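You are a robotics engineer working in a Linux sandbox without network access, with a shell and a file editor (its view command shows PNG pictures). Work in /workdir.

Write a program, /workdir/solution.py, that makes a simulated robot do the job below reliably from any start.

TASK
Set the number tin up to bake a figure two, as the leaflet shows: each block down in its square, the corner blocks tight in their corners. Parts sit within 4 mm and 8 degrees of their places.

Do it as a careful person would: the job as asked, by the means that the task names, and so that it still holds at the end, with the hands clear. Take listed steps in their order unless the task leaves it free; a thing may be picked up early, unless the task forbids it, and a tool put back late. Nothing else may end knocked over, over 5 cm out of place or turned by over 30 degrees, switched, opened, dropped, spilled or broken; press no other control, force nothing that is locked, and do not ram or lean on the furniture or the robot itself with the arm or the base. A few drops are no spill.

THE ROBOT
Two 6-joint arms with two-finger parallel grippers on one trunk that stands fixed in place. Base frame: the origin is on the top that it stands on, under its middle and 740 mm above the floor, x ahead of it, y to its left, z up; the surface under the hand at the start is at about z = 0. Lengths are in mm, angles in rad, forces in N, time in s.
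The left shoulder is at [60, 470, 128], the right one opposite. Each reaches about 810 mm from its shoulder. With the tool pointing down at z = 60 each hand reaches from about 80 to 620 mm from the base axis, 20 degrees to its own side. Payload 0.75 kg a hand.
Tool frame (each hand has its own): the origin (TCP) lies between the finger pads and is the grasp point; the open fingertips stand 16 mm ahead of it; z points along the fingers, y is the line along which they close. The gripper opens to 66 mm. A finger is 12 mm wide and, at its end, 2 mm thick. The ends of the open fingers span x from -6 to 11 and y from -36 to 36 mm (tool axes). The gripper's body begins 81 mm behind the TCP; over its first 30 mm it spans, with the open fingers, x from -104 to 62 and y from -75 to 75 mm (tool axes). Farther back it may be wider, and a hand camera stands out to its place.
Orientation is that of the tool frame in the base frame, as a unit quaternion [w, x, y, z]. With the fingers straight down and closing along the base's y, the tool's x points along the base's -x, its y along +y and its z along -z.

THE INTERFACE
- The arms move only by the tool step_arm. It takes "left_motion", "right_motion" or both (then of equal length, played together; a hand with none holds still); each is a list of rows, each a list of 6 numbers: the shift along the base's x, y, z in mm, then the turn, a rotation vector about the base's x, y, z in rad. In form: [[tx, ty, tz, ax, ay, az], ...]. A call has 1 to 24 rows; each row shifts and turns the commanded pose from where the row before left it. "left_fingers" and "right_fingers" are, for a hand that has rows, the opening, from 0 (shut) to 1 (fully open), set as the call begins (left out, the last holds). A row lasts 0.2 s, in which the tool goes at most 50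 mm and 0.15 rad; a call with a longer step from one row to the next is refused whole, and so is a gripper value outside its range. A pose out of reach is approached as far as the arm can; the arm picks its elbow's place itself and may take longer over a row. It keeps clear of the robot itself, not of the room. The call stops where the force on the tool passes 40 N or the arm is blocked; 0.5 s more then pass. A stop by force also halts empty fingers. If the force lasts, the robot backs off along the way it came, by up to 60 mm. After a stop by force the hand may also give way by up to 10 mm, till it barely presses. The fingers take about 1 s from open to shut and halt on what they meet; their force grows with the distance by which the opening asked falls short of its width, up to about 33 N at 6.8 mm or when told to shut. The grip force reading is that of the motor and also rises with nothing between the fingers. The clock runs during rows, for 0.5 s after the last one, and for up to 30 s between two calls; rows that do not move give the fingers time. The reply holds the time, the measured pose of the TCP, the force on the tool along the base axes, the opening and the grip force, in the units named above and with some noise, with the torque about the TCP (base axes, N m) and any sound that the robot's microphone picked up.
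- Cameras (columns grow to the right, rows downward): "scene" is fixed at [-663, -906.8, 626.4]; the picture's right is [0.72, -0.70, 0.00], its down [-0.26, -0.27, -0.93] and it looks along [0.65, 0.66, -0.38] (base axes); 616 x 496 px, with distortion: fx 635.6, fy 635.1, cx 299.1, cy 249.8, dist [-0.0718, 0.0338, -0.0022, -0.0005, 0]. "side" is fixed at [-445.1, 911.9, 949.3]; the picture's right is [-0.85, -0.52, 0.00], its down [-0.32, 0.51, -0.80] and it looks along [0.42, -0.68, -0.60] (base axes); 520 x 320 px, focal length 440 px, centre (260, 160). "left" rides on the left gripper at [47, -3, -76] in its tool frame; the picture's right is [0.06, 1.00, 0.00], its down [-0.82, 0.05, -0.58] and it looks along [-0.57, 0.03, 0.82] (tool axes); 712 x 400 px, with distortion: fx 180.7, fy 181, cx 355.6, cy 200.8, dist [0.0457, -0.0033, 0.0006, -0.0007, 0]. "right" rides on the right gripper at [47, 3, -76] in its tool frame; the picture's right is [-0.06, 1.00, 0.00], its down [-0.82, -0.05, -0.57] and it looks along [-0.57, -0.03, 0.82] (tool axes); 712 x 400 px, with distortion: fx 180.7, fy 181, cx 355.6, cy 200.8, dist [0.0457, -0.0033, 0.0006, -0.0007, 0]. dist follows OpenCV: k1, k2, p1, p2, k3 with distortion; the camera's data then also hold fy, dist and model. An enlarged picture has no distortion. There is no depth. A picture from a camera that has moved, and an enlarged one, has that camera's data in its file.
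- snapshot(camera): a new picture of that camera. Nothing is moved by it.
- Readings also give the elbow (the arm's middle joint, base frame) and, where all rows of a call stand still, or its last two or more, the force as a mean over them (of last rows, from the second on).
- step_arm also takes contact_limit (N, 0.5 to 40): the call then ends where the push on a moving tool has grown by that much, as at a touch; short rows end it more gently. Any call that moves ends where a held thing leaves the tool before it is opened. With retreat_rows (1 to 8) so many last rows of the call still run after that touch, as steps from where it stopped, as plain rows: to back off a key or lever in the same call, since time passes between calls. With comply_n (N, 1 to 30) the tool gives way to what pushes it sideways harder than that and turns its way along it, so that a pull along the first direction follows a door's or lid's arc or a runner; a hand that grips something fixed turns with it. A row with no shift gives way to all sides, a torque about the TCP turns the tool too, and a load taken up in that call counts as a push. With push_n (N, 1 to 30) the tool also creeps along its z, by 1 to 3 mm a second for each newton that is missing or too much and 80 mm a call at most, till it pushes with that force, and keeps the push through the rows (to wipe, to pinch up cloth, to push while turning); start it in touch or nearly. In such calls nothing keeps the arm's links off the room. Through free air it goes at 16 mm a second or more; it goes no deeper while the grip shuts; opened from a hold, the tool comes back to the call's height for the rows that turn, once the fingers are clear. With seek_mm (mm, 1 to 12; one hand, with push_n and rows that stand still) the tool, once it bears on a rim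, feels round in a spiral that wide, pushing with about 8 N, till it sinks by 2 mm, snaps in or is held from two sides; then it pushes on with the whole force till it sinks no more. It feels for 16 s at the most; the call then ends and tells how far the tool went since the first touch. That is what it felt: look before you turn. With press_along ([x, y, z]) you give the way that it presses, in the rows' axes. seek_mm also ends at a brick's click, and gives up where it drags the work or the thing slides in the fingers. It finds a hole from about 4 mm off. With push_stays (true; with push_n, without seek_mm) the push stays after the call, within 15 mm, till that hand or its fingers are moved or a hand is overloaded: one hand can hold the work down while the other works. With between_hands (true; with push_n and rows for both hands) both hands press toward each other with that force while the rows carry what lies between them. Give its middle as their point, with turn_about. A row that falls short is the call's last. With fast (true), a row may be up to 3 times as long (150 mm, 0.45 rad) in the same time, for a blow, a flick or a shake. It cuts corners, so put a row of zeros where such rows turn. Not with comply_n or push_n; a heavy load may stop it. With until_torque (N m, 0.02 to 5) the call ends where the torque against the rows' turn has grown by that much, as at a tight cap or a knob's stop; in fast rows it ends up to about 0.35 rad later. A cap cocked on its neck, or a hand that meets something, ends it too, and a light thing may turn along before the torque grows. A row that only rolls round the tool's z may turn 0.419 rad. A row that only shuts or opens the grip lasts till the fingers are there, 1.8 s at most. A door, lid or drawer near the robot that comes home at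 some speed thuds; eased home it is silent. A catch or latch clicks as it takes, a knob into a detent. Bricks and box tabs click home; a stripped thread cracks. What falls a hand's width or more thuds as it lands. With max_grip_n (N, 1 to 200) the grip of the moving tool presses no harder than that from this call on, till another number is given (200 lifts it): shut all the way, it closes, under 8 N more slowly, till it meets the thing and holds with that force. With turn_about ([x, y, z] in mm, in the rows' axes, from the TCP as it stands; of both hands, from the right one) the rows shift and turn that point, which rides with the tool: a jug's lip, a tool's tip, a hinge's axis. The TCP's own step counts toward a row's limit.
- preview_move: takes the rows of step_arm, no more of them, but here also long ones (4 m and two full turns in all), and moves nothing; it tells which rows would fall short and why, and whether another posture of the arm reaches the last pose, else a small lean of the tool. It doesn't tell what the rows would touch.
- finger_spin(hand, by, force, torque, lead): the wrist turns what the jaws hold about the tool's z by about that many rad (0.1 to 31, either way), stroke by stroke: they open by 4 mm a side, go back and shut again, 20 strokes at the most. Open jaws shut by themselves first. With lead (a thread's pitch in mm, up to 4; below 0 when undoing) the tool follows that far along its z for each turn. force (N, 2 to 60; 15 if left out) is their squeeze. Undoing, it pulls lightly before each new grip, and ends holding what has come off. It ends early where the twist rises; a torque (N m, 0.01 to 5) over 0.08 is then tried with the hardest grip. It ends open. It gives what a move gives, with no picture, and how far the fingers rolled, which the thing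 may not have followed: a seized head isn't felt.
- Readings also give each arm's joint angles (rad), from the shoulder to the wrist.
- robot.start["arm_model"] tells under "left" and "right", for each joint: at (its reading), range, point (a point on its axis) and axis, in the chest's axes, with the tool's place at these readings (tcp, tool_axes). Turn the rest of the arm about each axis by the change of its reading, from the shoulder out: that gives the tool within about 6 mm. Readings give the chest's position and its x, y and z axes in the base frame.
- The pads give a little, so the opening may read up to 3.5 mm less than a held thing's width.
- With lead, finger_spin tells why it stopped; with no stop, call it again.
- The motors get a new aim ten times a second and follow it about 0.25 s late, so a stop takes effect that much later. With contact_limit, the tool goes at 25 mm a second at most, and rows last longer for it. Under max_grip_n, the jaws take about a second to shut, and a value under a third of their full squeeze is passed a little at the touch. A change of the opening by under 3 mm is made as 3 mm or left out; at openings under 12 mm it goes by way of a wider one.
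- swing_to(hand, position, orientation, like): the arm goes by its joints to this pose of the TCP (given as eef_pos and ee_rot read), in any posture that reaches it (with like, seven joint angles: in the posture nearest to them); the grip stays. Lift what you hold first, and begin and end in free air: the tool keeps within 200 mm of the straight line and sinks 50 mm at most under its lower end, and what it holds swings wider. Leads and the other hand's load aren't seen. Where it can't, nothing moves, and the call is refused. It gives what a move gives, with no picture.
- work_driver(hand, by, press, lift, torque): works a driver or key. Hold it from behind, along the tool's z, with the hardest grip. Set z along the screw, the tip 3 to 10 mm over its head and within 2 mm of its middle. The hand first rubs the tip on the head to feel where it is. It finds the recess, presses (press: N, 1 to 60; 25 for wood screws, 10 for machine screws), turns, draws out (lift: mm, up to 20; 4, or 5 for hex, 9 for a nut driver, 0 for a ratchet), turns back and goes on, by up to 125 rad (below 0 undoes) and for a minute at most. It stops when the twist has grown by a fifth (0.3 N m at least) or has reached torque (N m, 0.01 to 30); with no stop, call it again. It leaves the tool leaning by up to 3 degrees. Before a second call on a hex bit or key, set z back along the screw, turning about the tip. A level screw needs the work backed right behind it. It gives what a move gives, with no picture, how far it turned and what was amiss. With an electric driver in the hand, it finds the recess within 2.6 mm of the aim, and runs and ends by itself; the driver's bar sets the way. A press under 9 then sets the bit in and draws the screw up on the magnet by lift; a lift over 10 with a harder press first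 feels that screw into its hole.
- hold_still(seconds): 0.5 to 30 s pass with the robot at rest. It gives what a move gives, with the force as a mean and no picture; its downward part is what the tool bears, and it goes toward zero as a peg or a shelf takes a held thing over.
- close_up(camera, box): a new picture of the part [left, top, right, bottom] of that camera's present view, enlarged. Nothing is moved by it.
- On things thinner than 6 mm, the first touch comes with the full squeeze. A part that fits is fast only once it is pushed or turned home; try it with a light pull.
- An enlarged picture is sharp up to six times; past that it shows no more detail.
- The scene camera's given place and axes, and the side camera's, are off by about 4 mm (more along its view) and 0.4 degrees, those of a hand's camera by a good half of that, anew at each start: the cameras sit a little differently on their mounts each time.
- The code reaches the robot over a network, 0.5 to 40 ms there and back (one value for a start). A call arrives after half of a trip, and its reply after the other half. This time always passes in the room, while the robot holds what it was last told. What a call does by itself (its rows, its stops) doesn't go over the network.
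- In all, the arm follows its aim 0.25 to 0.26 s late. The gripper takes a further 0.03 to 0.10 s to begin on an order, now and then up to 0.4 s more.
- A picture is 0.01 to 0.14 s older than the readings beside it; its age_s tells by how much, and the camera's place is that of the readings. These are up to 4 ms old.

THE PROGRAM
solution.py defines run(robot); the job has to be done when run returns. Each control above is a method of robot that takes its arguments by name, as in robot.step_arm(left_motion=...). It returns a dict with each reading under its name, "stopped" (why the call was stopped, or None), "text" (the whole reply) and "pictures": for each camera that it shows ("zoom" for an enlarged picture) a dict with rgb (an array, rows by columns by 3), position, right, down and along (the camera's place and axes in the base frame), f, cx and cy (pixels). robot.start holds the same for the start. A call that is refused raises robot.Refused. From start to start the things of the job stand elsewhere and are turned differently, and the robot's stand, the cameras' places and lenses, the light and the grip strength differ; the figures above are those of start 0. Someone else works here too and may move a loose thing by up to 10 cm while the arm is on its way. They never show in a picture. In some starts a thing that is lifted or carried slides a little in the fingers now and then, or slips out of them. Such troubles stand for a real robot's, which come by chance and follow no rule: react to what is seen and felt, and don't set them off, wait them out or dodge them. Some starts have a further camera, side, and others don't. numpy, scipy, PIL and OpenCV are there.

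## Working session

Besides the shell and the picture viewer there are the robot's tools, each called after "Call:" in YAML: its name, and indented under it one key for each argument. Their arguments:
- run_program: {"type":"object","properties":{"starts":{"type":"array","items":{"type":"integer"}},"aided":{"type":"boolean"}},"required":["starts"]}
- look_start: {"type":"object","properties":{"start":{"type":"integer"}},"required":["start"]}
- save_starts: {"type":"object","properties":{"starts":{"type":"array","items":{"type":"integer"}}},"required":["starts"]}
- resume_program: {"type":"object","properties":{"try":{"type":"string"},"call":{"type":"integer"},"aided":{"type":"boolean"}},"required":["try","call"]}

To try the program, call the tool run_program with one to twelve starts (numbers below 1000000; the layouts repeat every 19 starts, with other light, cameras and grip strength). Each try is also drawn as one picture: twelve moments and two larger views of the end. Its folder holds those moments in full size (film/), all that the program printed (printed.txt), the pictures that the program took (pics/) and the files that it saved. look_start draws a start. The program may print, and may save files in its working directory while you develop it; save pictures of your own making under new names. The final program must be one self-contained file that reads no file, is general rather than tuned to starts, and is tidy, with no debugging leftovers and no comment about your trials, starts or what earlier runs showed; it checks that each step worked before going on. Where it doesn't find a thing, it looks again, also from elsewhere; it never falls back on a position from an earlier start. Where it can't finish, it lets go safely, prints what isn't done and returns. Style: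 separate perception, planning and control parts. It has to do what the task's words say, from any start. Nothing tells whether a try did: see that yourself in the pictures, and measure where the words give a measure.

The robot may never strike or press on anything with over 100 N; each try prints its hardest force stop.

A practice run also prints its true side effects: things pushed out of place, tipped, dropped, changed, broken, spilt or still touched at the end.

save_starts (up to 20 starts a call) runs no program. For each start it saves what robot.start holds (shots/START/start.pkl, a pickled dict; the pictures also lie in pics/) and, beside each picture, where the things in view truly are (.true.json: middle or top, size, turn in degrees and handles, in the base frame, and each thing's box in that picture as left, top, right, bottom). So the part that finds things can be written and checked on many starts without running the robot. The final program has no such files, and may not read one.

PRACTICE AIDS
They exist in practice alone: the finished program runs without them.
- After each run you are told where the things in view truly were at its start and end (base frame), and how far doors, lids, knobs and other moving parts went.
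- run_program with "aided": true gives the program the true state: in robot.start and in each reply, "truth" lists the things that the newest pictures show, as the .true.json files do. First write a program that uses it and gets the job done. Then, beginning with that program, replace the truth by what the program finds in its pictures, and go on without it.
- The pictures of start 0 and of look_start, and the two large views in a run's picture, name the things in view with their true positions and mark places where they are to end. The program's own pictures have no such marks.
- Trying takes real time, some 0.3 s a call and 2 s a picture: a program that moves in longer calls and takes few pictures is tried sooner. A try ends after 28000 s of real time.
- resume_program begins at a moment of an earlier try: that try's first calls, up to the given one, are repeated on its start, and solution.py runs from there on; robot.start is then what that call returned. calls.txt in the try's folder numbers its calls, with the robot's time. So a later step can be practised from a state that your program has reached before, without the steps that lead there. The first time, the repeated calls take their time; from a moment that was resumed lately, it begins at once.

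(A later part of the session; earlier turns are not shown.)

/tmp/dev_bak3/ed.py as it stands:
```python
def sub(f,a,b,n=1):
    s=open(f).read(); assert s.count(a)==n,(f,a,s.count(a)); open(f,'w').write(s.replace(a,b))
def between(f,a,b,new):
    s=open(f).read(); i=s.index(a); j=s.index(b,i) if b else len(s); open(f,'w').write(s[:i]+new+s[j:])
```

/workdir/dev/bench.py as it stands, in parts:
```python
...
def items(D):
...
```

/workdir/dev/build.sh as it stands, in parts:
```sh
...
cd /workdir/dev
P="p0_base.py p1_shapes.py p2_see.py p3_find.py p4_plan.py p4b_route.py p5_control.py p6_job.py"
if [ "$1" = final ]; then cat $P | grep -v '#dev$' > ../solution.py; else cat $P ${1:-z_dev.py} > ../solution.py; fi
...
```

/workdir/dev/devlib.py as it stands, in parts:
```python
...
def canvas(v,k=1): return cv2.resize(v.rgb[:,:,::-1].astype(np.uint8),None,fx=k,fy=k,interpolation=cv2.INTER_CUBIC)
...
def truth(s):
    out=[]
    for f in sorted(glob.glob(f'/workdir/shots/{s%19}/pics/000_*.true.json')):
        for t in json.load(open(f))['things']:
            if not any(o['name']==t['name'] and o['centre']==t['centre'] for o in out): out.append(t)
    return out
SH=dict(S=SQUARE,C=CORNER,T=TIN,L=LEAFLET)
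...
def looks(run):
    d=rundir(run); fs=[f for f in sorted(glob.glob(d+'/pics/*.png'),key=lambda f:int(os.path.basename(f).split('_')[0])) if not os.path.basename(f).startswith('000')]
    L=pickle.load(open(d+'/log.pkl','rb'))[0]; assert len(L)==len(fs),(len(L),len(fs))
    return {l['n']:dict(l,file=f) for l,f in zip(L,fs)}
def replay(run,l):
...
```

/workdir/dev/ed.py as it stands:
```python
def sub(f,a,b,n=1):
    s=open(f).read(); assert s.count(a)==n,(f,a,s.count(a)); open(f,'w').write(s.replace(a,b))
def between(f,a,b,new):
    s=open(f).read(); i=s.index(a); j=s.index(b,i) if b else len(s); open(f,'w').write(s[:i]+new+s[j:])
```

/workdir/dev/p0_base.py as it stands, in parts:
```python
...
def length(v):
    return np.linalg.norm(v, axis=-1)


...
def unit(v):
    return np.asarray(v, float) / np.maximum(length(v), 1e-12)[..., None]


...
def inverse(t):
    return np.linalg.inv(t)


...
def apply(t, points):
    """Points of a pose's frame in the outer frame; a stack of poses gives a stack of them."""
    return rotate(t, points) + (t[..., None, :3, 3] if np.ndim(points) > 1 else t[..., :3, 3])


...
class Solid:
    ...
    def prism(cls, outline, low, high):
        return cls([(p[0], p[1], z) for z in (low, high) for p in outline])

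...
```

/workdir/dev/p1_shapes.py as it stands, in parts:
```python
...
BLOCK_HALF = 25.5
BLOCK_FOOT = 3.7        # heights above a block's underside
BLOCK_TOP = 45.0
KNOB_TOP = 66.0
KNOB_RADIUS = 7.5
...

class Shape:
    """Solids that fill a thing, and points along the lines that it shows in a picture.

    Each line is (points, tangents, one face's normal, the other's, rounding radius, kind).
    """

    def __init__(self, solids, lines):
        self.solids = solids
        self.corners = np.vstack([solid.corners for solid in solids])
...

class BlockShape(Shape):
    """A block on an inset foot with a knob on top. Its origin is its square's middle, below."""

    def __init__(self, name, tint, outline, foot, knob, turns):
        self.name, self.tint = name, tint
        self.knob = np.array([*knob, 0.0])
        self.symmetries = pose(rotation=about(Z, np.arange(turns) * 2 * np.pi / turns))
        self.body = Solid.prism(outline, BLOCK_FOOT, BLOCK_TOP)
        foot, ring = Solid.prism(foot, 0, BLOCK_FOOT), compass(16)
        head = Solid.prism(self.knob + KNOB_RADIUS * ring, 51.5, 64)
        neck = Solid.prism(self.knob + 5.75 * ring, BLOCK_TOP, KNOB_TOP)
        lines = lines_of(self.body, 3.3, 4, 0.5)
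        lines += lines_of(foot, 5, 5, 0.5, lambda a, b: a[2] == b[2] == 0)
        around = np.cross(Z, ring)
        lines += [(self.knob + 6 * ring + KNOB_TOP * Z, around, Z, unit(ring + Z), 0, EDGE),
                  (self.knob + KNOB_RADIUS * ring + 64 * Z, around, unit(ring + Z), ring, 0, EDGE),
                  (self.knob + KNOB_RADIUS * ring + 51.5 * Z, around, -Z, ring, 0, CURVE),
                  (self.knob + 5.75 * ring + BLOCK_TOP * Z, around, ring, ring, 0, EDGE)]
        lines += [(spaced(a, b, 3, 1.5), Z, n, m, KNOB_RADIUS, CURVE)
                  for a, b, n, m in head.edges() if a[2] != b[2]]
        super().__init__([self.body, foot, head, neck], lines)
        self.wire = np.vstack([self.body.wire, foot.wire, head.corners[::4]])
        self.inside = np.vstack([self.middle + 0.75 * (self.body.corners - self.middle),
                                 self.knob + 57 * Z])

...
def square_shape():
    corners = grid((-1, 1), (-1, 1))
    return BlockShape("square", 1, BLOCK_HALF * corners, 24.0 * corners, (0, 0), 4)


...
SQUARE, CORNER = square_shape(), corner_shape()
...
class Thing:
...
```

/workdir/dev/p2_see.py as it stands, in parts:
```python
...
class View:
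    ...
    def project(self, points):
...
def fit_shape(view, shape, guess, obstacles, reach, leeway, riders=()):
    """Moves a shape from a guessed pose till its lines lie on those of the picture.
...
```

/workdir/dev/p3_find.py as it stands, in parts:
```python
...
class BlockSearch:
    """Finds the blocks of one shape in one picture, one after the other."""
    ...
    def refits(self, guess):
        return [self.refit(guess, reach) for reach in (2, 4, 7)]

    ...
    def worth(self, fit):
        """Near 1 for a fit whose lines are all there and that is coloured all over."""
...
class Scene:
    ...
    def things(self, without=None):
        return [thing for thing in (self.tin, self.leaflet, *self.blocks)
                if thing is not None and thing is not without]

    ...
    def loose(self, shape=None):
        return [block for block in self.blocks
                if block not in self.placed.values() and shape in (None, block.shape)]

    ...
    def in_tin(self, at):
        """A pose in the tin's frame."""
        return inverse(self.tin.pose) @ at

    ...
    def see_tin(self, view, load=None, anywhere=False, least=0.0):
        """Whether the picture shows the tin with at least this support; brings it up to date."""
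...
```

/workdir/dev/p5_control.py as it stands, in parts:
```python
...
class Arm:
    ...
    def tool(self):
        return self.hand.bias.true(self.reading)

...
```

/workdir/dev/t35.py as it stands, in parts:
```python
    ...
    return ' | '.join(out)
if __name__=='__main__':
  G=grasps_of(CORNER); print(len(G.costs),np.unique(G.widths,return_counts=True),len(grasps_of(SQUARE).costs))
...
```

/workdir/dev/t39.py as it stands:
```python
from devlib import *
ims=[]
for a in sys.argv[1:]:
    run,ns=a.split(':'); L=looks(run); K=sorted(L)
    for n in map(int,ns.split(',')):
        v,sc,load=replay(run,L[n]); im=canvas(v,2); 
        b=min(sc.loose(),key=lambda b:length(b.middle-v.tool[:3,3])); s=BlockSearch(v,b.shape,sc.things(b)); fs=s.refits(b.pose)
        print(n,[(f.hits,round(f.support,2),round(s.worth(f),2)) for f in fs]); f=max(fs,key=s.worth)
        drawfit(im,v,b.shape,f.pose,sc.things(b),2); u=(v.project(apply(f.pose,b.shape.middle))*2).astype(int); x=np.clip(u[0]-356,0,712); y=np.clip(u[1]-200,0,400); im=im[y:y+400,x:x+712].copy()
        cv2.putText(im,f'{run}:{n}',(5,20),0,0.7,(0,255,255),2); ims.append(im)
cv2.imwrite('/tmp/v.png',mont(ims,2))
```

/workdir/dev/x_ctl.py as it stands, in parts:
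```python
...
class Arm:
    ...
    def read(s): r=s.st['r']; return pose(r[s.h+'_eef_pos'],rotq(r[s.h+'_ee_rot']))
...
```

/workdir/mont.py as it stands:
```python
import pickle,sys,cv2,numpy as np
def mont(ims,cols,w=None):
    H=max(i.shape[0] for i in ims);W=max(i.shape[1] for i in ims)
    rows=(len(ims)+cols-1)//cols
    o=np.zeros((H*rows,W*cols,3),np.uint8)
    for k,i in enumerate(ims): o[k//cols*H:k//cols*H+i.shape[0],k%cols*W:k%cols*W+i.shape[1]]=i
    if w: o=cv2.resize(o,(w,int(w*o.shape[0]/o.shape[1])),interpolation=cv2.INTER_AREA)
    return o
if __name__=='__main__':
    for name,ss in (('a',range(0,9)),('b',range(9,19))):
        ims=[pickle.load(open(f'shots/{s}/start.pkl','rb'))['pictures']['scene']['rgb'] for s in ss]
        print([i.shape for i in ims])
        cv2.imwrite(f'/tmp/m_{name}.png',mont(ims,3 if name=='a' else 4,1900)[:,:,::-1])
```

```bash
cd /workdir/dev; cat p4b_route.py
```

```text
@dataclass(frozen=True, eq=False)
class Place:
    """Where a block belongs in the tin.

    home tells, for the tin's x and y, on which side it has a wall or a neighbour to meet.
    A block whose place is tight on both sides goes in twisted.
    """
    name: str
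    shape: BlockShape
    cell: tuple
    yaw: float
    home: tuple
    twist: float = 0.0

    @property
    def pose(self):
        return flat_pose(self.cell[0] * PITCH, self.cell[1] * PITCH, TIN_FLOOR, self.yaw)

    def entry(self, height, share=1.0):
        """The block on its way in: clear of all sides at share 1, over its place at share 0."""
        at = turned(self.pose, Z * self.twist * share, apply(self.pose, self.shape.knob))
        outline = self.shape.body.corners
        jut = np.max(apply(at, outline)[:, :2] * self.home, 0) \
            - np.max(apply(self.pose, outline)[:, :2] * self.home, 0)
        least = 0.7 if self.shape is CORNER else 0.0
        gap = least + (4.0 - least) * share
        return shifted(at, (*(-(jut + gap) * self.home), height - TIN_FLOOR))

    def miss(self, at):
        """By which shift and turn a block's pose in the tin's frame is off this place."""
        return difference(self.pose, self.shape.nearest_twin(at, self.pose)[0])

    def seats(self, at, slack=1.0):
        """Whether a block at this pose in the tin's frame is down in this place, not up on a rib."""
        shift, spin = self.miss(at)
        print(f"      seat {self.name}: {shift.round(1)} {(spin / DEG).round(1)}")  #dev
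        misses = np.array([np.abs(shift[:2]).max(), shift[2], length(spin[:2]), abs(spin[2])])
        return np.all(misses < slack * np.array([1.7, 2.5, 1.4 * DEG, 2.5 * DEG]))

    def has_room_for(self, at):
        """Whether a block at this pose in the tin's frame keeps out of the walls and neighbours."""
        return np.max(self.miss(at)[0][:2] * self.home) < 1.6

    def is_near(self, at):
        """Whether a block at this pose in the tin's frame only needs to be set down anew."""
        shift, spin = self.miss(at)
        return length(shift) < 9 and length(spin) < 12 * DEG

    def is_blocked_by(self, shape, at):
        """Whether a block at this pose in the tin's frame is in the way of this place."""
        outline = apply(at, shape.wire) * (1, 1, 0) + BLOCK_TOP / 2 * Z
        return min(Thing(self.shape, self.entry(TIN_FLOOR, share)).distance(outline).min()
                   for share in (0, 1)) < 2


FIGURE_TWO = (
    Place("upper left square", SQUARE, (1, 1), 0, (0, 1)),
    Place("upper middle square", SQUARE, (1, 0), 0, (0, 1)),
    Place("lower right square", SQUARE, (-1, -1), 0, (0, -1)),
    Place("lower middle square", SQUARE, (-1, 0), 0, (0, -1)),
    Place("top left corner", CORNER, (2, 1), 180 * DEG, (1, 1), -30 * DEG),
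    Place("top right corner", CORNER, (2, -1), 90 * DEG, (1, -1)),
    Place("middle left corner", CORNER, (0, 1), 180 * DEG, (1, 1)),
    Place("middle right corner", CORNER, (0, -1), 0, (-1, -1)))


def opening_for(width):
    """How far the fingers open on their way round a thing of this width."""
    return np.clip(width + 12, KNOB_OPENING, FULL_OPENING)


@dataclass
class Grasps:
    """Poses of the tool in a block's frame, each with the width held and a cost; or just one."""
    tools: np.ndarray
    widths: np.ndarray
    costs: np.ndarray

    @property
    def openings(self):
        return opening_for(self.widths)

    def __getitem__(self, which):
        return Grasps(self.tools[which], self.widths[which], self.costs[which])


@lru_cache
def grasps_of(shape):
    """All ways to hold a block: by its knob or, if it lies awkwardly, by its body."""
    attitudes, tilts = tool_attitudes((-75, -60, -45, -30, -15, 0, 10, 20, 30, 45, 60, 75, 90))
    heights = KNOB_GRIP + 2.5 * (np.abs(tilts - 10 * DEG) > 60 * DEG)
    tools = [pose(shape.knob + np.outer(heights, Z), attitudes)]
    widths = [np.full(len(tilts), 2 * KNOB_RADIUS)]
    costs = [np.maximum(np.abs(tilts) / (45 * DEG), 1) ** 2 - 1]
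    tips = (shape.body.corners[:1 if shape is SQUARE else 3] - shape.knob) * (1, 1, 0)
    pinches = [(Z, shape.knob + max(length(tip) / 2, 14) * unit(tip) + BLOCK_TOP / 2 * Z, BLOCK_TOP, 4)
               for tip in tips]
    if shape is SQUARE:
        pinches += [(axis, shape.middle, 2 * BLOCK_HALF, 8) for axis in (X, Y)]
    for axis, point, width, short in pinches:
        for closing in (axis, -axis):
            attitudes = turn_between(Y, closing) @ about(Y, np.arange(24) * 15 * DEG)
            tools.append(pose(point - short * attitudes[:, :, 2], attitudes))
            widths.append(np.full(24, width))
            costs.append(np.full(24, 2.0))
    grasps = Grasps(np.vstack(tools) @ pose(-PAD), np.concatenate(widths), np.concatenate(costs))

    by_knob = grasps.widths < KNOB_OPENING
    room = np.inf
    for back, openings in product((0, 8, 16, 24, 32), (grasps.widths + 1, grasps.openings)):
        points = gripper_points(backed(grasps.tools, back), openings)
        body, _, head, neck = (solid.distance(points) for solid in shape.solids)
        body[np.outer(~by_knob, GRIPPER_SIDES != 0)] = np.inf
        knob = np.where(by_knob[:, None], np.inf, np.minimum(head, neck))
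        room = np.minimum(room, np.min(np.minimum(body, knob) - GRIPPER_ROOM, 1))
    grasps.costs += np.maximum(1 - room / 2, 0)
    return grasps[room > -0.5]


def backed(tool, by):
    """The tool drawn back along its fingers."""
    return tool @ pose(-by * Z)


def pose_costs(hand, tools, openings, things, floor, ways):
    """What it costs a hand to be at each of these poses, and at those that ways(poses) adds."""
    costs = (angle_between(tools[..., :3, 2], -Z) / (30 * DEG)) ** 2
    costs[costs > 5] = np.inf
    possible = np.isfinite(costs)
    costs[possible] += np.max([hand.strain(way) for way in ways(tools[possible], possible)], 0)
    possible = np.isfinite(costs)
    openings = np.broadcast_to(openings, costs.shape)[possible]
    costs[possible] += crowding(np.min([gripper_room(way, openings, things, floor)
                                        for way in ways(tools[possible], possible)[:2]], 0))
    return costs


def grasp_costs(hand, poses, grasps, things, floor=0.0):
    """What it costs to take a block up from, or to set it down at, each pose with each grasp."""
    def ways(tools, _):
        return tools, backed(tools, 30), backed(tools, 70), shifted(tools, CARRY * Z)

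    tools = poses[..., None, :, :] @ grasps.tools
    return grasps.costs + pose_costs(hand, tools, grasps.openings, things, floor, ways)


def insert_costs(hand, place, grasps, scene, without):
    """What it costs to put a block into its place with each grasp."""
    stops = scene.tin.pose @ np.array([place.pose, place.entry(10), place.entry(CARRY)])
    inside = [block for block in scene.blocks if block is not without and scene.holds(block.middle)]
    things = [thing for thing in scene.obstacles() if thing not in scene.blocks] + inside
    tools = stops[0] @ grasps.tools
    costs = pose_costs(hand, tools, grasps.openings, things, 0.0,
                       lambda _, which: stops[:, None] @ grasps.tools[which])
    costs += 2 * (angle_between(tools[:, :3, 2], -Z) / (30 * DEG)) ** 2
    costs[(grasps.widths > KNOB_OPENING) | (costs > 12)] = np.inf
    block = Thing(place.shape, stops[0])
    for i in np.flatnonzero(np.isfinite(costs)):
        costs[i] += 10 * np.exp(-lines_in_sight(tools[i], scene.tin, [block, *inside]) / 14)
        costs[i] += 4 * np.exp(-lines_in_sight(tools[i], block, [scene.tin, *inside]) / 8)
    return grasps.costs + costs


def lines_in_sight(tool, thing, others):
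    """How many line points of a thing a hand would see from a pose, in the worst direction."""
    eye = apply(tool, CAMERA)
    points, tangents, *_ = thing.shape.lines_from(apply(inverse(thing.pose), eye))
    points = apply(thing.pose, points)
    right, down, along = ((apply(inverse(tool), points) - CAMERA) @ CAMERA_AXES).T
    seen = (np.abs(right) < 0.95 * along) & (down < 0) & (down > -1.05 * along)
    if isinstance(thing.shape, BlockShape):
        seen &= points[:, 2] < thing.pose[2, 3] + BLOCK_TOP - 0.01
    for other in (Thing(fingers_shape(2 * KNOB_RADIUS), tool), *others):
        seen[seen] = ~other.hides(eye, points[seen], 0.5)
    level = tangents[seen, :2]
    return np.linalg.eigvalsh(level.T @ level)[0]


def parking_poses(shape, scene, without):
    """Poses at which a block can be set down for a new grasp, and what each costs."""
    things = scene.obstacles(without)
    upright, *lying = shape.resting_attitudes(12)
    inside = apply(scene.tin.pose, grid(np.arange(-100, 101, 25), (-46, -23, 0, 23, 46), [TIN_RIB]))
    poses = pose(inside[:, None] - upright @ shape.knob, upright).reshape(-1, 4, 4)
    room = room_around(apply(poses, shape.wire), things, -100).min(1)
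    poses, costs = poses[room > 6], crowding(room[room > 6] - 6)

    outside = grid(np.arange(150, 400, 30), np.arange(-400, 401, 30), [30])
    room = room_around(outside, things, -200, 110)
    spots = []
    for side in (-1, 1, -1, 1):
        merit = np.where(outside[:, 1] * side > 0, room - np.abs(np.abs(outside[:, 1]) - 230) / 8, -np.inf)
        merit[room < 60] = -np.inf
        if np.isfinite(merit.max()) and not scene.holds(outside[np.argmax(merit)]):
            spots.append(outside[np.argmax(merit)])
            room = np.minimum(room, length(outside - spots[-1]) - 30)
    attitudes = np.vstack([upright, *lying])
    heights = BOARD_TOP / 2 - np.min(attitudes[:, 2] @ (shape.corners - shape.middle).T, 1)
    for spot in spots:
        middles = spot * (1, 1, 0) + np.outer(heights, Z)
        poses = np.vstack([poses, pose(middles - attitudes @ shape.middle, attitudes)])
        costs = np.r_[costs, np.full(len(attitudes), 2.0)]
    return poses, costs


def stop_costs(hand, poses, grasps, scene, without):
    """Like grasp_costs, at poses to park a block at. In the tin the hand should not lean far."""
    inside = np.array([scene.holds(at[:3, 3]) for at in poses], bool)
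    leans = angle_between(grasps.tools[:, :3, 2], -Z) > 35 * DEG
    return grasp_costs(hand, poses, grasps, scene.obstacles(without)) + 8.0 * np.outer(inside, leans)


STOP_COST = 4.0         # of setting a block down for a new grasp


@dataclass
class Start:
    """How the move of a block begins. twin is that of its look-alike poses which is meant."""
    cost: float
    hand: Hand
    grasp: Grasps
    block: Thing
    twin: np.ndarray


def cheapest_start(hands, scene, blocks, onward=None):
    """The best way to take up one of the blocks, given what it costs each hand to go on with each grasp."""
    starts = []
    for block in blocks:
        twins, grasps = block.pose @ block.shape.symmetries, grasps_of(block.shape)
        for hand in hands:
            costs = grasp_costs(hand, twins, grasps, scene.obstacles(block), min(block.lowest, BOARD_TOP))
            costs += onward[hand] if onward else 0
            twin, grasp = np.unravel_index(np.argmin(costs), costs.shape)
            starts.append(Start(costs.min(), hand, grasps[grasp], block, twins[twin]))
    return min(starts, key=lambda start: start.cost)


def plan_stops(hands, scene, place, without):
    """What the way to a place costs by way of up to three stops for a new grasp.

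    Returns the poses to stop at, the cost from each of them, and that with each hand's grasps.
    """
    grasps = grasps_of(place.shape)
    poses, fees = parking_poses(place.shape, scene, without)
    holds = {hand: stop_costs(hand, poses, grasps, scene, without) for hand in hands}
    onward = inserts = {hand: insert_costs(hand, place, grasps, scene, without) for hand in hands}
    for _ in range(3):
        rest = STOP_COST + fees + np.min([holds[hand] + onward[hand] for hand in hands], (0, 2))
        onward = {hand: np.minimum(inserts[hand], np.min(holds[hand] + rest[:, None], 0, initial=np.inf))
                  for hand in hands}
    return poses, rest, onward


def plan_start(hands, scene, blocks, place):
    """How to begin the cheapest chain of grasps and stops that takes one of some blocks to a place."""
    inserts = {hand: insert_costs(hand, place, grasps_of(place.shape), scene, blocks[0]) for hand in hands}
    start = cheapest_start(hands, scene, blocks, inserts)
    for block in sorted(blocks, key=lambda block: tilt_of(block.pose) > 45 * DEG):
        if start.cost > STOP_COST + 2:
            other = cheapest_start(hands, scene, [block], plan_stops(hands, scene, place, block)[2])
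            start = min(start, other, key=lambda start: start.cost)
            if np.isfinite(other.cost):
                break
    return start


def plan_reseat(hands, scene, block, place):
    """How to take hold of a block that is nearly in its place."""
    grasps = grasps_of(place.shape)
    twin = block.shape.nearest_twin(block.pose, scene.tin.pose @ place.pose)[0]
    costs = np.array([insert_costs(hand, place, grasps, scene, block) for hand in hands])
    hand, grasp = np.unravel_index(np.argmin(costs), costs.shape)
    return Start(costs.min(), hands[hand], grasps[grasp], block, twin)


def grasps_on(load, width):
    """The grasp that a hand has of its load, for each of the load's look-alike poses."""
    tools = inverse(load.pose @ load.shape.symmetries)
    return Grasps(tools, np.full(len(tools), width), np.zeros(len(tools)))


def plan_delivery(hands, scene, hand, load, width, place):
    """Where a hand is to take its load: its look-alike pose in the tool's frame that is meant,
    and the pose to set it down at, or None for its place. Returns None if there is no way."""
    grasps = grasps_on(load, width)
    direct = insert_costs(hand, place, grasps, scene, None)
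    if direct.min() > STOP_COST + 2:
        poses, rest, _ = plan_stops(hands, scene, place, None)
        costs = stop_costs(hand, poses, grasps, scene, None) + np.minimum(rest, 100)[:, None]
        if costs.min(initial=np.inf) < direct.min():
            stop, twin = np.unravel_index(np.argmin(costs), costs.shape)
            return inverse(grasps.tools[twin]), poses[stop]
    return (inverse(grasps.tools[np.argmin(direct)]), None) if np.isfinite(direct.min()) else None


def plan_aside(scene, hand, load, width):
    """A free pose outside the tin at which a hand can set its load down, or None."""
    poses = [at for at in parking_poses(load.shape, scene, None)[0] if not scene.holds(at[:3, 3])]
    if not poses:
        return None
    costs = grasp_costs(hand, np.array(poses), grasps_on(load, width), scene.obstacles())[:, 0]
    costs += tilt_of(np.array(poses))
    return poses[np.argmin(costs)] if np.isfinite(costs.min()) else None


def plan_nudge(hands, scene, block):
    """How shut fingers can push a block to where it has more room.

    Returns the hand, its pose behind the block and the level way of the push; or None.
    """
    things, floor = scene.obstacles(block), min(block.lowest, BOARD_TOP)
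    attitudes, _ = tool_attitudes((-30, -15, 0, 15, 30, 45))
    ways = unit(np.vstack([attitudes @ side for side in compass(4)]) * (1, 1, 0))
    attitudes = np.tile(attitudes, (4, 1, 1))
    tips = block.middle * (1, 1, 0) + (floor + 14) * Z - np.multiply.outer((60, 50, 40, 30), ways)
    tools = pose(tips - FINGER_TIP * attitudes[:, :, 2], attitudes)
    clear = gripper_room(tools, 0.0, [block], -100) > 2
    tools = tools[np.maximum(np.cumprod(clear, 0).sum(0) - 1, 0), np.arange(len(ways))]
    wires = apply(block.pose, block.shape.wire) + np.multiply.outer((0, 0.3, 0.6, 1), NUDGE * ways)[:, :, None]
    rooms = room_around(wires, things, -100, 40).min(-1)
    worth = np.where(clear[0] & (rooms.min(0) > np.minimum(rooms[0], 4) - 2), rooms[-1] / 4, -np.inf)
    worth -= length(block.middle + NUDGE * ways - 280 * X) / 40

    def passed(tools, which):
        return shifted(tools, NUDGE * ways[which]), tools, backed(tools, 70)

    costs = np.array([pose_costs(hand, tools, 0.0, things, floor, passed) for hand in hands]) - worth
    hand, best = np.unravel_index(np.argmin(costs), costs.shape)
    return (hands[hand], tools[best], NUDGE * ways[best]) if np.isfinite(costs.min()) else None
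```

```bash
cd /workdir/dev; grep -n "worth\|Trying\|pic" ../runs/016_start123/log.txt | sed -n '/pic 22[0-9]/,$p' | head -70 | cut -c1-160; python - <<'E'
from devlib import *
L=looks('016_start123')
ims=[]
for n in (235,237,247,273):
    v,sc,load=replay('',L[n]); b=min(sc.loose(),key=lambda b:length(b.middle-v.tool[:3,3]))
    im=canvas(v,2); u=(v.project(b.middle)*2).astype(int); x=np.clip(u[0]-356,0,712); y=np.clip(u[1]-200,0,400); ims.append(im[y:y+400,x:x+712].copy())
cv2.imwrite('/tmp/v.png',mont(ims,2))
E
```

```text
379:    [pic 225]
380:        worths [0.78 0.77 0.77 0.78]
381:      held worth 0.78 moved [-0.7 -0.1  0.2] [ 0.2 -0.3  0.2]
385:    [pic 228]
387:        worths [0.8  0.8  0.76 0.78 0.78]
389:    [pic 230]
391:        worths [0.9  0.88 0.88 0.89 0.9 ]
394:    [pic 233]
397:      corner at [211. -84.  21.] worth 0.26 moved [-5.6 -4.8  4.8] [ 5.7 -4.3 -0.9]
399:    [pic 235]
402:      corner at [206. -84.  17.] worth 0.66 moved [ 0.2  0.3 -0.8] [-0.3  0.  -0.2]
403:    [pic 237]
406:      corner at [206. -83.  16.] worth 0.59 moved [-0.3 -0.1 -0.5] [-0.2 -0.5 -0.6]
407:Trying again: the corner is no longer where it was.
408:    [pic 241]
411:        worths [0.87 0.9  0.88 0.85 0.89]
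413:        worths [0.93 0.89 0.92 0.89 0.89]
415:        worths [0.91 0.93 0.93 0.93]
417:        worths [0.92 0.93 0.93 0.93]
419:        worths [0.94 0.95 0.94 0.95 0.95]
421:        worths [0.83 0.78 0.79 0.75 0.8 ]
423:        worths [0.87 0.9  0.91 0.87 0.89]
425:    [pic 244]
428:    [pic 247]
431:      corner at [204. -83.  17.] worth 0.66 moved [ 0.7  0.8 -6.9] [-2.4  1.9 -1.1]
433:Trying again: the corner is no longer where it was.
434:    [pic 251]
436:        worths [0.84 0.86 0.87 0.89]
438:        worths [0.9  0.89 0.9  0.89]
440:        worths [0.92 0.91 0.93 0.93 0.9 ]
442:        worths [0.95 0.95 0.84 0.95 0.95]
444:        worths [0.93 0.93 0.93 0.79 0.93]
446:        worths [0.92 0.89 0.92 0.65 0.68]
448:        worths [0.93 0.94 0.92 0.92 0.93]
450:    [pic 254]
453:    [pic 257]
456:      corner at [204. -83.  15.] worth 0.60 moved [ 1.7  0.8 -3.2] [-5.2  1.7 -2.5]
458:    [pic 259]
461:      corner at [205. -84.  17.] worth 0.64 moved [ 0.7  0.8 -0.5] [-0.3 -0.1 -0.4]
462:    [pic 261]
465:      corner at [206. -83.  16.] worth 0.58 moved [-0.7 -0.4 -0.1] [-1.  -1.9 -2.2]
466:Trying again: the corner is no longer where it was.
467:    [pic 265]
469:        worths [0.84 0.85 0.87 0.87 0.87]
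471:        worths [0.91 0.81 0.78 0.9  0.9 ]
473:        worths [0.95 0.95 0.95 0.94 0.91]
475:        worths [0.95 0.95 0.89 0.95 0.95]
477:        worths [0.92 0.91 0.91 0.77 0.92]
479:        worths [0.94 0.91 0.91 0.67 0.69]
481:        worths [0.89 0.92 0.89 0.89 0.91]
483:    [pic 268]
486:    [pic 273]
489:      corner at [204. -83.  17.] worth 0.57 moved [ 3.9 -5.2 -1.9] [-0.9 -0.1 -0.5]
491:Trying again: the hand has no room at the corner.
493:    [pic 279]
495:      corner at [210. -87.  18.] worth 0.60 moved [-4.   4.8 -3.5] [-5.1 -0.6 -1.7]
497:    [pic 281]
499:      corner at [206. -84.  17.] worth 0.65 moved [ 0.1  0.2 -0.1] [-0.6 -0.3 -0.6]
500:    [pic 283]
503:      corner at [206. -83.  16.] worth 0.59 moved [ 0.1  0.3 -0.8] [-0.  -0.3 -0.4]
504:Trying again: the corner is no longer where it was.
505:    [pic 286]
508:        worths [0.83 0.8  0.87 0.81 0.83]
510:        worths [0.86 0.9  0.92 0.91]
512:        worths [0.95 0.94 0.94 0.95 0.95]
514:        worths [0.95 0.95 0.94 0.95 0.95]
516:        worths [0.83 0.76 0.77 0.81 0.83]
518:        worths [0.89 0.86 0.87 0.86]
520:        worths [0.92 0.9  0.93 0.93 0.92]
522:    [pic 288]
```

View /tmp/v.png

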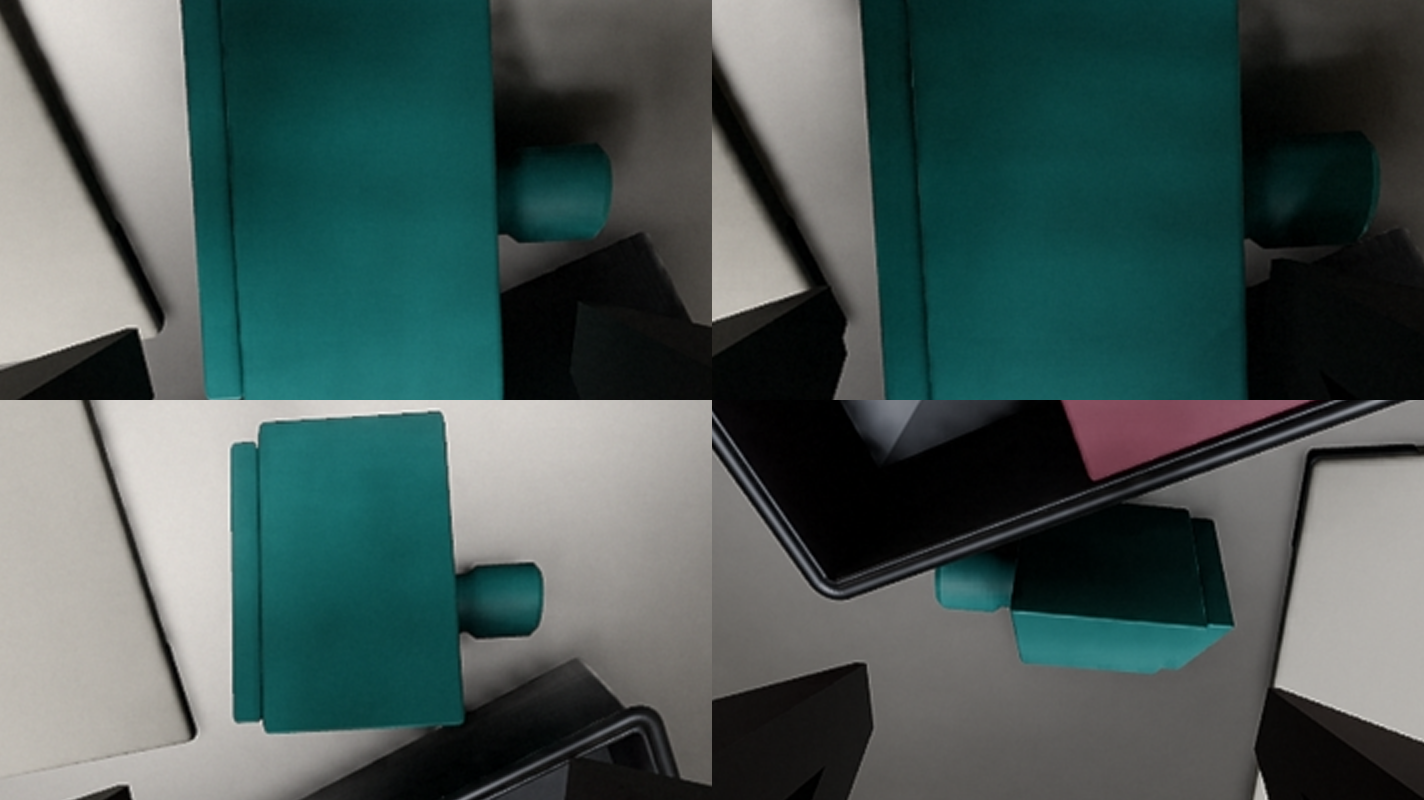

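```bash
cd /workdir/dev; cat > t40.py <<'E'
# collects close views of blocks for geometry calibration
from devlib import *
out=[]
for d in sorted(glob.glob('/workdir/runs/016_*')+glob.glob('/workdir/runs/015_*')):
    run=os.path.basename(d)
    try: L=looks(run)
    except Exception as e: print(run,e); continue
    K=sorted(L)
    for n,m in zip(K,K[1:]):
        l=L[n]
        eye=np.array(l['pic']['position'])
        # poses after this look
        for k,p,pl in L[m]['things']:
            if k in 'SC' and not pl and length(p[:3,3]-eye)<210:
                e=unit(apply(inverse(p),eye)-SH[k].middle)
                out.append((run,n,k,p,e[2]))
pickle.dump(out,open('/tmp/cal.pkl','wb'))
for k in 'SC': print(k,np.histogram([o[4] for o in out if o[2]==k],np.linspace(-1,1,11))[0])
E
python t40.py
```

```text
S [  0   0   0   0   0   0  14  26  81 320]
C [  8  27  16  24  54  32  20  34 119 469]
```

```bash
cd /workdir/dev; cat > t41.py <<'E'
from devlib import *
C=pickle.load(open('/tmp/cal.pkl','rb')); rng=np.random.default_rng(0); LL={}
def pick(k,lo,hi,n):
    c=[o for o in C if o[2]==k and lo<=o[4]<hi]; return [c[i] for i in rng.permutation(len(c))[:n]]
sets=dict(Cside=pick('C',-1,0.35,90),Ctop=pick('C',0.35,1,50),S=pick('S',0,1,40))
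D={}
for name,c in sets.items():
    D[name]=[]
    for run,n,k,p,_ in c:
        if run not in LL: LL[run]=looks(run)
        v,sc,load=replay(run,LL[run][n]); b=Thing(SH[k],p)
        obs=[t for t in sc.things() if not (t.shape is b.shape and length(t.middle-b.middle)<25)]
        s=BlockSearch(v,b.shape,obs); f=max(s.refits(p),key=s.worth)
        if f.hits>25 and s.worth(f)>0.5: D[name].append((run,n,k,f.pose,obs,v))
    print(name,len(D[name]))
def mk(k,g):
    src=open('p1_shapes.py').read()
    for a,b in g: assert a in src,a; src=src.replace(a,b)
    G=dict(globals()); exec(src.replace('class Shape:','class Shape_:').replace('class BlockShape(Shape)','class BS(BlockShape)').replace('super().__init__([self.body','Shape.__init__(self,[self.body').replace('return BlockShape(','return BS('),G)
    return G['SQUARE' if k=='S' else 'CORNER']
def score(g):
    sh={k:mk(k,g) for k in 'SC'}; r=[]
    for name,d in D.items():
        fs=[max((fit_shape(v,sh[k],p,obs,re,(4,4,5,.05,.05,.05)) for re in (2,3.5)),key=lambda f:f.support) for run,n,k,p,obs,v in d]
        r.append(np.mean([f.support for f in fs]))
    return np.round(r,3)
if __name__=='__main__':
    np.set_printoptions(precision=3)
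    for x in (3.0,3.7,4.3,5,5.5,6): print('foot',x,score([('BLOCK_FOOT = 3.7',f'BLOCK_FOOT = {x}')]),flush=True)
    for x in (44,44.5,45.5,46): print('top',x,score([('BLOCK_TOP = 45.0',f'BLOCK_TOP = {x}')]),flush=True)
    for x in (65,65.5,66.5,67): print('knobtop',x,score([('KNOB_TOP = 66.0',f'KNOB_TOP = {x}')]),flush=True)
E
time python t41.py
```

```text
Cside 38
Ctop 39
S 30
foot 3.0 [0.739 0.9   0.902]
foot 3.7 [0.757 0.897 0.902]
foot 4.3 [0.77  0.891 0.902]
foot 5 [0.859 0.894 0.898]
foot 5.5 [0.87  0.9   0.899]
foot 6 [0.886 0.903 0.895]
top 44 [0.749 0.863 0.886]
top 44.5 [0.735 0.877 0.903]
top 45.5 [0.749 0.895 0.898]
top 46 [0.73  0.891 0.896]
knobtop 65 [0.786 0.891 0.884]
knobtop 65.5 [0.76  0.898 0.896]
knobtop 66.5 [0.756 0.889 0.906]
knobtop 67 [0.755 0.883 0.905]
real	1m4.886s
user	1m3.139s
sys	0m0.957s
```

```bash
cd /workdir/dev; python - <<'E'
from devlib import *
for t in truth(0): print({k:v for k,v in t.items() if k in('name','size','centre','foot_top_z','handles')})
E
cat > t42.py <<'E'
from t41 import *
np.set_printoptions(precision=3)
def G(p):
    return [('BLOCK_FOOT = 3.7',f"BLOCK_FOOT = {p['foot']}"),('BLOCK_TOP = 45.0',f"BLOCK_TOP = {p['top']}"),('KNOB_TOP = 66.0',f"KNOB_TOP = {p['ktop']}"),
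     ('51.5',f"{p['hlow']}"),(', 64)',f", {p['hhigh']})"),('+ 64 * Z',f"+ {p['hhigh']} * Z"),('+ 6 * ring',f"+ {p['rtop']} * ring"),('5.75',f"{p['neck']}"),
     ('(-24, -24), (21.9, -24), (-24, 21.9)',f"({-p['fleg']}, {-p['fleg']}), ({p['fhyp']+p['fleg']}, {-p['fleg']}), ({-p['fleg']}, {p['fhyp']+p['fleg']})"),
     ('24.0 * corners',f"{p['fleg']} * corners"),
     ('(-25.4, -25.4), (24.8, -25.4), (-25.4, 24.8)',f"({-p['leg']}, {-p['leg']}), ({p['hyp']+p['leg']}, {-p['leg']}), ({-p['leg']}, {p['hyp']+p['leg']})"),
     ('(-10.4, -10.4)',f"({-p['kn']}, {-p['kn']})")]
p=dict(foot=6.0,top=45.0,ktop=66.0,hlow=51.5,hhigh=64.0,rtop=6.0,neck=5.75,fleg=24.0,fhyp=-2.1,leg=25.4,hyp=-0.6,kn=10.4)
W=np.array([.5,.3,.2]); best=score(G(p)); print(best)
for st in (0.5,0.3):
  for k in p:
    for sg in (1,-1):
        ok=False
        while True:
            q=dict(p); q[k]=round(q[k]+sg*st,2); s=score(G(q))
            if s@W>best@W+0.002: p,best,ok=q,s,True; print(k,p[k],s,flush=True)
            else: break
        if ok: break
print(p)
E
timeout 560 python t42.py
```

```text
{'name': 'number tin', 'centre': [273.0, 36.0, 25.0], 'size': [163.0, 267.0, 50.0], 'foot_top_z': [0.0, 50.0]}
{'name': 'square tin block', 'centre': [285.0, 339.0, 41.0], 'size': [51.0, 51.0, 66.0], 'foot_top_z': [8.0, 74.0]}
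{'name': 'square tin block', 'centre': [167.0, 225.0, 37.0], 'size': [51.0, 51.0, 66.0], 'foot_top_z': [-1.0, 76.0]}
{'name': 'square tin block', 'centre': [369.0, 359.0, 41.0], 'size': [51.0, 51.0, 66.0], 'foot_top_z': [8.0, 74.0]}
{'name': 'square tin block', 'centre': [261.0, 237.0, 41.0], 'size': [51.0, 51.0, 66.0], 'foot_top_z': [8.0, 74.0]}
{'name': 'corner tin block', 'centre': [296.0, -211.0, 41.0], 'size': [51.0, 51.0, 66.0], 'foot_top_z': [8.0, 74.0]}
{'name': 'corner tin block', 'centre': [23.0, -262.0, 33.0], 'size': [51.0, 51.0, 66.0], 'foot_top_z': [0.0, 66.0]}
{'name': 'corner tin block', 'centre': [360.0, -81.0, 4.0], 'size': [51.0, 51.0, 66.0], 'foot_top_z': [-33.0, 41.0]}
{'name': 'corner tin block', 'centre': [400.0, -296.0, 41.0], 'size': [51.0, 51.0, 66.0], 'foot_top_z': [8.0, 74.0]}
{'name': 'corner block board', 'centre': [336.0, -215.0, 4.0], 'size': [200.0, 200.0, 8.0], 'foot_top_z': [0.0, 8.0]}
{'name': 'square block board', 'centre': [282.0, 263.0, 4.0], 'size': [200.0, 200.0, 8.0], 'foot_top_z': [0.0, 8.0]}
{'name': 'number tin leaflet', 'centre': [550.0, 4.0, 133.0], 'size': [420.0, 193.0, 265.0], 'foot_top_z': [0.0, 265.0]}
Cside 38
Ctop 39
S 30
[0.886 0.903 0.895]
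foot 6.5 [0.906 0.905 0.903]
top 45.5 [0.911 0.907 0.904]
ktop 65.5 [0.932 0.905 0.898]
ktop 65.0 [0.95  0.897 0.89 ]
fhyp -2.6 [0.956 0.898 0.89 ]
ktop 65.3 [0.955 0.903 0.896]
{'foot': 6.5, 'top': 45.5, 'ktop': 65.3, 'hlow': 51.5, 'hhigh': 64.0, 'rtop': 6.0, 'neck': 5.75, 'fleg': 24.0, 'fhyp': -2.6, 'leg': 25.4, 'hyp': -0.6, 'kn': 10.4}
```

```bash
cd /workdir/dev; cat > t43.py <<'E'
src=open('t42.py').read().split("p=dict(")[0]; exec(src)
p=dict(foot=6.0,top=45.0,ktop=66.0,hlow=51.5,hhigh=64.0,rtop=6.0,neck=5.75,fleg=24.0,fhyp=-2.1,leg=25.4,hyp=-0.6,kn=10.4)
for ch,low in ((dict(ktop=65.3,fhyp=-2.6),0),(dict(ktop=65.0,fhyp=-2.6),0),(dict(ktop=65.0,fhyp=-2.6),-0.5),(dict(ktop=65.0,fhyp=-2.6,hhigh=63.5,hlow=51),-0.5),(dict(ktop=65.0,fhyp=-2.6,hhigh=63.5,hlow=51,rtop=6.4),-0.5),(dict(ktop=65.3,fhyp=-2.6,foot=6.3),0),(dict(ktop=65.3,fhyp=-2.6,foot=6.3,rtop=6.4),0),(dict(ktop=65.3,fhyp=-2.6,foot=6.3,rtop=5.6),0),(dict(ktop=65.3,fhyp=-2.6,foot=6.5,top=45.5),0),(dict(ktop=65.5,fhyp=-2.6,foot=6.5,top=45.5),0)):
    g=G(dict(p,**ch))+[('Solid.prism(foot, 0, BLOCK_FOOT)',f'Solid.prism(foot, {low}, BLOCK_FOOT)'),('a[2] == b[2] == 0',f'a[2] == b[2] == {low}')]
    print(ch,low,score(g),flush=True)
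E
python t43.py
```

```text
Cside 38
Ctop 39
S 30
{'ktop': 65.3, 'fhyp': -2.6} 0 [0.896 0.903 0.884]
{'ktop': 65.0, 'fhyp': -2.6} 0 [0.92  0.894 0.88 ]
{'ktop': 65.0, 'fhyp': -2.6} -0.5 [0.938 0.894 0.877]
{'ktop': 65.0, 'fhyp': -2.6, 'hhigh': 63.5, 'hlow': 51} -0.5 [0.935 0.904 0.884]
{'ktop': 65.0, 'fhyp': -2.6, 'hhigh': 63.5, 'hlow': 51, 'rtop': 6.4} -0.5 [0.925 0.889 0.881]
{'ktop': 65.3, 'fhyp': -2.6, 'foot': 6.3} 0 [0.922 0.903 0.889]
{'ktop': 65.3, 'fhyp': -2.6, 'foot': 6.3, 'rtop': 6.4} 0 [0.92  0.884 0.886]
{'ktop': 65.3, 'fhyp': -2.6, 'foot': 6.3, 'rtop': 5.6} 0 [0.928 0.9   0.879]
{'ktop': 65.3, 'fhyp': -2.6, 'foot': 6.5, 'top': 45.5} 0 [0.955 0.903 0.896]
{'ktop': 65.5, 'fhyp': -2.6, 'foot': 6.5, 'top': 45.5} 0 [0.936 0.906 0.898]
```

```bash
cd /workdir/dev; cat ../runs/016_*/log.txt | grep "held worth" | awk '{print $3}' | sort -n | awk '{a[NR]=$1} END{print NR,a[int(NR*.01)],a[int(NR*.05)],a[int(NR*.5)]}'; python - <<'E'
import re,glob,numpy as np
Z=[];P=[];A=[]
for f in glob.glob('/workdir/runs/016_*/log.txt'):
    t=open(f).read()
    for m in re.finditer(r'z 4: off aim \[([^\]]*)\]',t): A.append([float(x) for x in m.group(1).split()])
    for m in re.finditer(r'seat [a-z ]*: \[([^\]]*)\]',t): Z.append([float(x) for x in m.group(1).split()])
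print(np.percentile(Z,[5,25,50,75,95],axis=0)); print(np.percentile(A,[5,25,50,75,95],axis=0))
E
```

```text
677 0.53 0.70 0.82
[[-0.9   -0.8   -0.2  ]
 [-0.475 -0.3   -0.1  ]
 [-0.1    0.1   -0.1  ]
 [ 0.3    0.4   -0.   ]
 [ 0.8    1.     0.4  ]]
[[-1.085 -1.4   -1.985]
 [-0.2   -0.6   -1.5  ]
 [ 0.     0.1   -1.1  ]
 [ 0.6    0.725 -0.5  ]
 [ 1.5    1.5    0.87 ]]
```

```bash
cd /workdir/dev; cat > t44.py <<'E'
from devlib import *
def mk(k,g):
    src=open('p1_shapes.py').read()
    for a,b in g: assert a in src,a; src=src.replace(a,b)
    G=dict(globals()); exec(src.replace('class Shape:','class Shape_:').replace('class BlockShape(Shape)','class BS(BlockShape)').replace('super().__init__([self.body','Shape.__init__(self,[self.body').replace('return BlockShape(','return BS('),G)
    return G['SQUARE' if k=='S' else 'CORNER']
g=[('BLOCK_FOOT = 3.7','BLOCK_FOOT = 6.5'),('BLOCK_TOP = 45.0','BLOCK_TOP = 45.5'),('KNOB_TOP = 66.0','KNOB_TOP = 65.4'),('(21.9, -24), (-24, 21.9)','(21.4, -24), (-24, 21.4)')]
new={k:mk(k,g) for k in 'SC'}; R={'S':[],'C':[]}
for d in sorted(glob.glob('/workdir/runs/016_*'))[:7]:
    L=looks(os.path.basename(d)); K=sorted(L)
    for n,m in zip(K,K[1:]):
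        a=sum(t[2] for t in L[n]['things']); b=[t for t in L[m]['things'] if t[2]]
        if len(b)==a+1:
            v,sc,_=replay('',L[n]); 
            if not sc.see_tin(v): continue
            blk=min(sc.loose(),key=lambda b:length(b.middle-v.tool[:3,3])); k='S' if blk.shape is SQUARE else 'C'
            r=[]
            for sh in (blk.shape,new[k]):
                f=fit_shape(v,sh,blk.pose,sc.things(blk),2.5,(2,2,3,.003,.003,.03)); r+=[sc.in_tin(f.pose)[2,3],f.support]
            R[k].append(r)
for k in R: print(k,len(R[k]),np.median(R[k],0),np.std(R[k],0))
E
python t44.py | grep -v "tin "
```

```text
S 28 [3.93 0.92 3.54 0.91] [0.37 0.05 0.34 0.06]
C 28 [3.56 0.92 3.66 0.92] [0.97 0.03 1.2  0.04]
```

```bash
cd /workdir/dev; cp -r /workdir/dev /tmp/dev_bak4; python - <<'E'
from ed import *
sub('p1_shapes.py','BLOCK_FOOT = 3.7 ','BLOCK_FOOT = 6.4 ')
sub('p1_shapes.py','BLOCK_TOP = 45.0','BLOCK_TOP = 45.4')
sub('p1_shapes.py','KNOB_TOP = 66.0','KNOB_TOP = 65.3')
sub('p1_shapes.py','(21.9, -24), (-24, 21.9)','(21.4, -24), (-24, 21.4)')
E
python t39.py 016_start123:235,237,247,257,261,273 ; for r in 119 120 116 126; do echo == $r; grep -n -B4 "Trying" ../runs/016_start$r/log.txt | cut -c1-150; done
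```

```text
235 [(88, np.float64(0.97), np.float64(0.92)), (88, np.float64(0.97), np.float64(0.92)), (88, np.float64(0.97), np.float64(0.92))]
237 [(76, np.float64(0.96), np.float64(0.9)), (76, np.float64(0.96), np.float64(0.9)), (77, np.float64(0.97), np.float64(0.91))]
247 [(86, np.float64(0.99), np.float64(0.93)), (87, np.float64(0.99), np.float64(0.94)), (87, np.float64(0.99), np.float64(0.94))]
257 [(89, np.float64(0.97), np.float64(0.92)), (89, np.float64(0.97), np.float64(0.92)), (89, np.float64(0.97), np.float64(0.92))]
261 [(75, np.float64(0.96), np.float64(0.89)), (76, np.float64(0.97), np.float64(0.91)), (76, np.float64(0.97), np.float64(0.91))]
273 [(24, np.float64(0.37), np.float64(-0.14)), (32, np.float64(0.44), np.float64(0.05)), (39, np.float64(0.51), np.float64(0.27))]
== 119
135-    [pic 80]
136-      square at [379. 193.  31.] worth 0.37 moved [ 9.8 -6.4 -8.2] [-1.7 -6.4  6.1]
137-      unseen square [395. 276.  31.] tilt 14 shown 0.40 again True
138-      unseen square [385. 184.  30.] tilt 14 shown 1.00 again True
139:Trying again: the hand has no room at the square.
--
142-      square at [395. 276.  31.] worth -2.58 moved [ 2.8 -0.3  3.8] [ 0.5  2.6 12.9]
143-      unseen square [395. 276.  31.] tilt 14 shown 1.00 again False
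144-      unseen square [383. 185.  29.] tilt 15 shown 0.33 again True
145-      new square [452. 296.  23.] tilt 1
146:Trying again: the square is no longer where it was.
--
335-      corner at [ 352. -213.   38.] worth -0.28 moved [ 3.3 -3.3 -0.6] [-2.8 -4.4 12.4]
336-      corner at [ 330. -243.   31.] worth -1.70 moved [7.2 3.5 0.3] [ 4.9 -7.2 -0.4]
337-      unseen corner [ 351. -222.   34.] tilt 4 shown 0.73 again True
338-      unseen corner [ 330. -243.   31.] tilt 0 shown 1.00 again False
339:Trying again: the corner is no longer where it was.
--
536-middle right corner: right cost 25.5 width 45.0 tilt 90 from [ 422. -152.   13.] leaning 91 
537-    [pic 354]
538-      corner at [ 422. -152.   13.] worth -0.16 moved [ 1.2  3.9 -7.7] [-1.5 -1.9 -0.6]
539-      unseen corner [ 422. -152.   13.] tilt 91 shown 0.97 again False
540:Trying again: the corner is no longer where it was.
== 120
282-top right corner: right cost 3.0 width 15.0 tilt 0 from [ 164. -194.   35.] leaning 1 
283-    [pic 175]
284-      corner at [ 164. -194.   35.] worth -0.50 moved [ -1.3 -14.1   0.4] [-12.7  -0.9   0.3]
285-      unseen corner [ 172. -212.   32.] tilt 1 shown 1.00 again True
286:Trying again: the corner has moved.
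--
435-   grasp miss [ 6.1  3.  24. ]
436-    [pic 276]
437-      corner at [ 206. -378.   28.] worth 0.89 moved [-0.1  0.5  0.3] [ 0.  -0.   0.1]
438-   grasp miss [ 8.8  2.9 25.1]
439:Trying again: the hand does not get to the corner.
--
462-    [pic 302]
463-      corner at [ 147. -221.   22.] worth -1.60 moved [ 5.1  6.4 -1.3] [-7.2  3.4 -3.7]
464-      unseen corner [ 147. -221.   22.] tilt 89 shown 1.00 again False
465-      new corner [ 115. -183.   25.] tilt 83
466:Trying again: the corner is no longer where it was.
--
472-    [pic 308]
473-      corner at [ 138. -218.   22.] worth -1.45 moved [-5.7  3.6  2.1] [1.1 0.7 2.8]
474-      unseen corner [ 138. -218.   22.] tilt 91 shown 1.00 again False
475-      new corner [ 105. -183.   25.] tilt 81
476:Trying again: the corner is no longer where it was.
== 116
300-    [pic 182]
301-      corner at [ 224. -241.   32.] worth 0.87 moved [-1.6  0.4  1.2] [-1.   0.6  1.8]
302-    [pic 184]
303-      corner at [ 222. -240.   32.] worth -2.88 moved [0. 0. 0.] [0. 0. 0.]
304:Trying again: the corner is no longer where it was.
== 126
237-        worths [0.81 0.79 0.79 0.79]
238-      held worth 0.81 moved [ 0.2 -0.4  0.2] [ 0.1  0.1 -0.2]
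239-      tin near hits 33 support 0.44 doubt 1.00
240-      tin hits 53 support 0.71 moved [-15.5   2.9   5.4] [-0.6 -0.1  4.2]
241:Trying again: the tin is not where it was.
```

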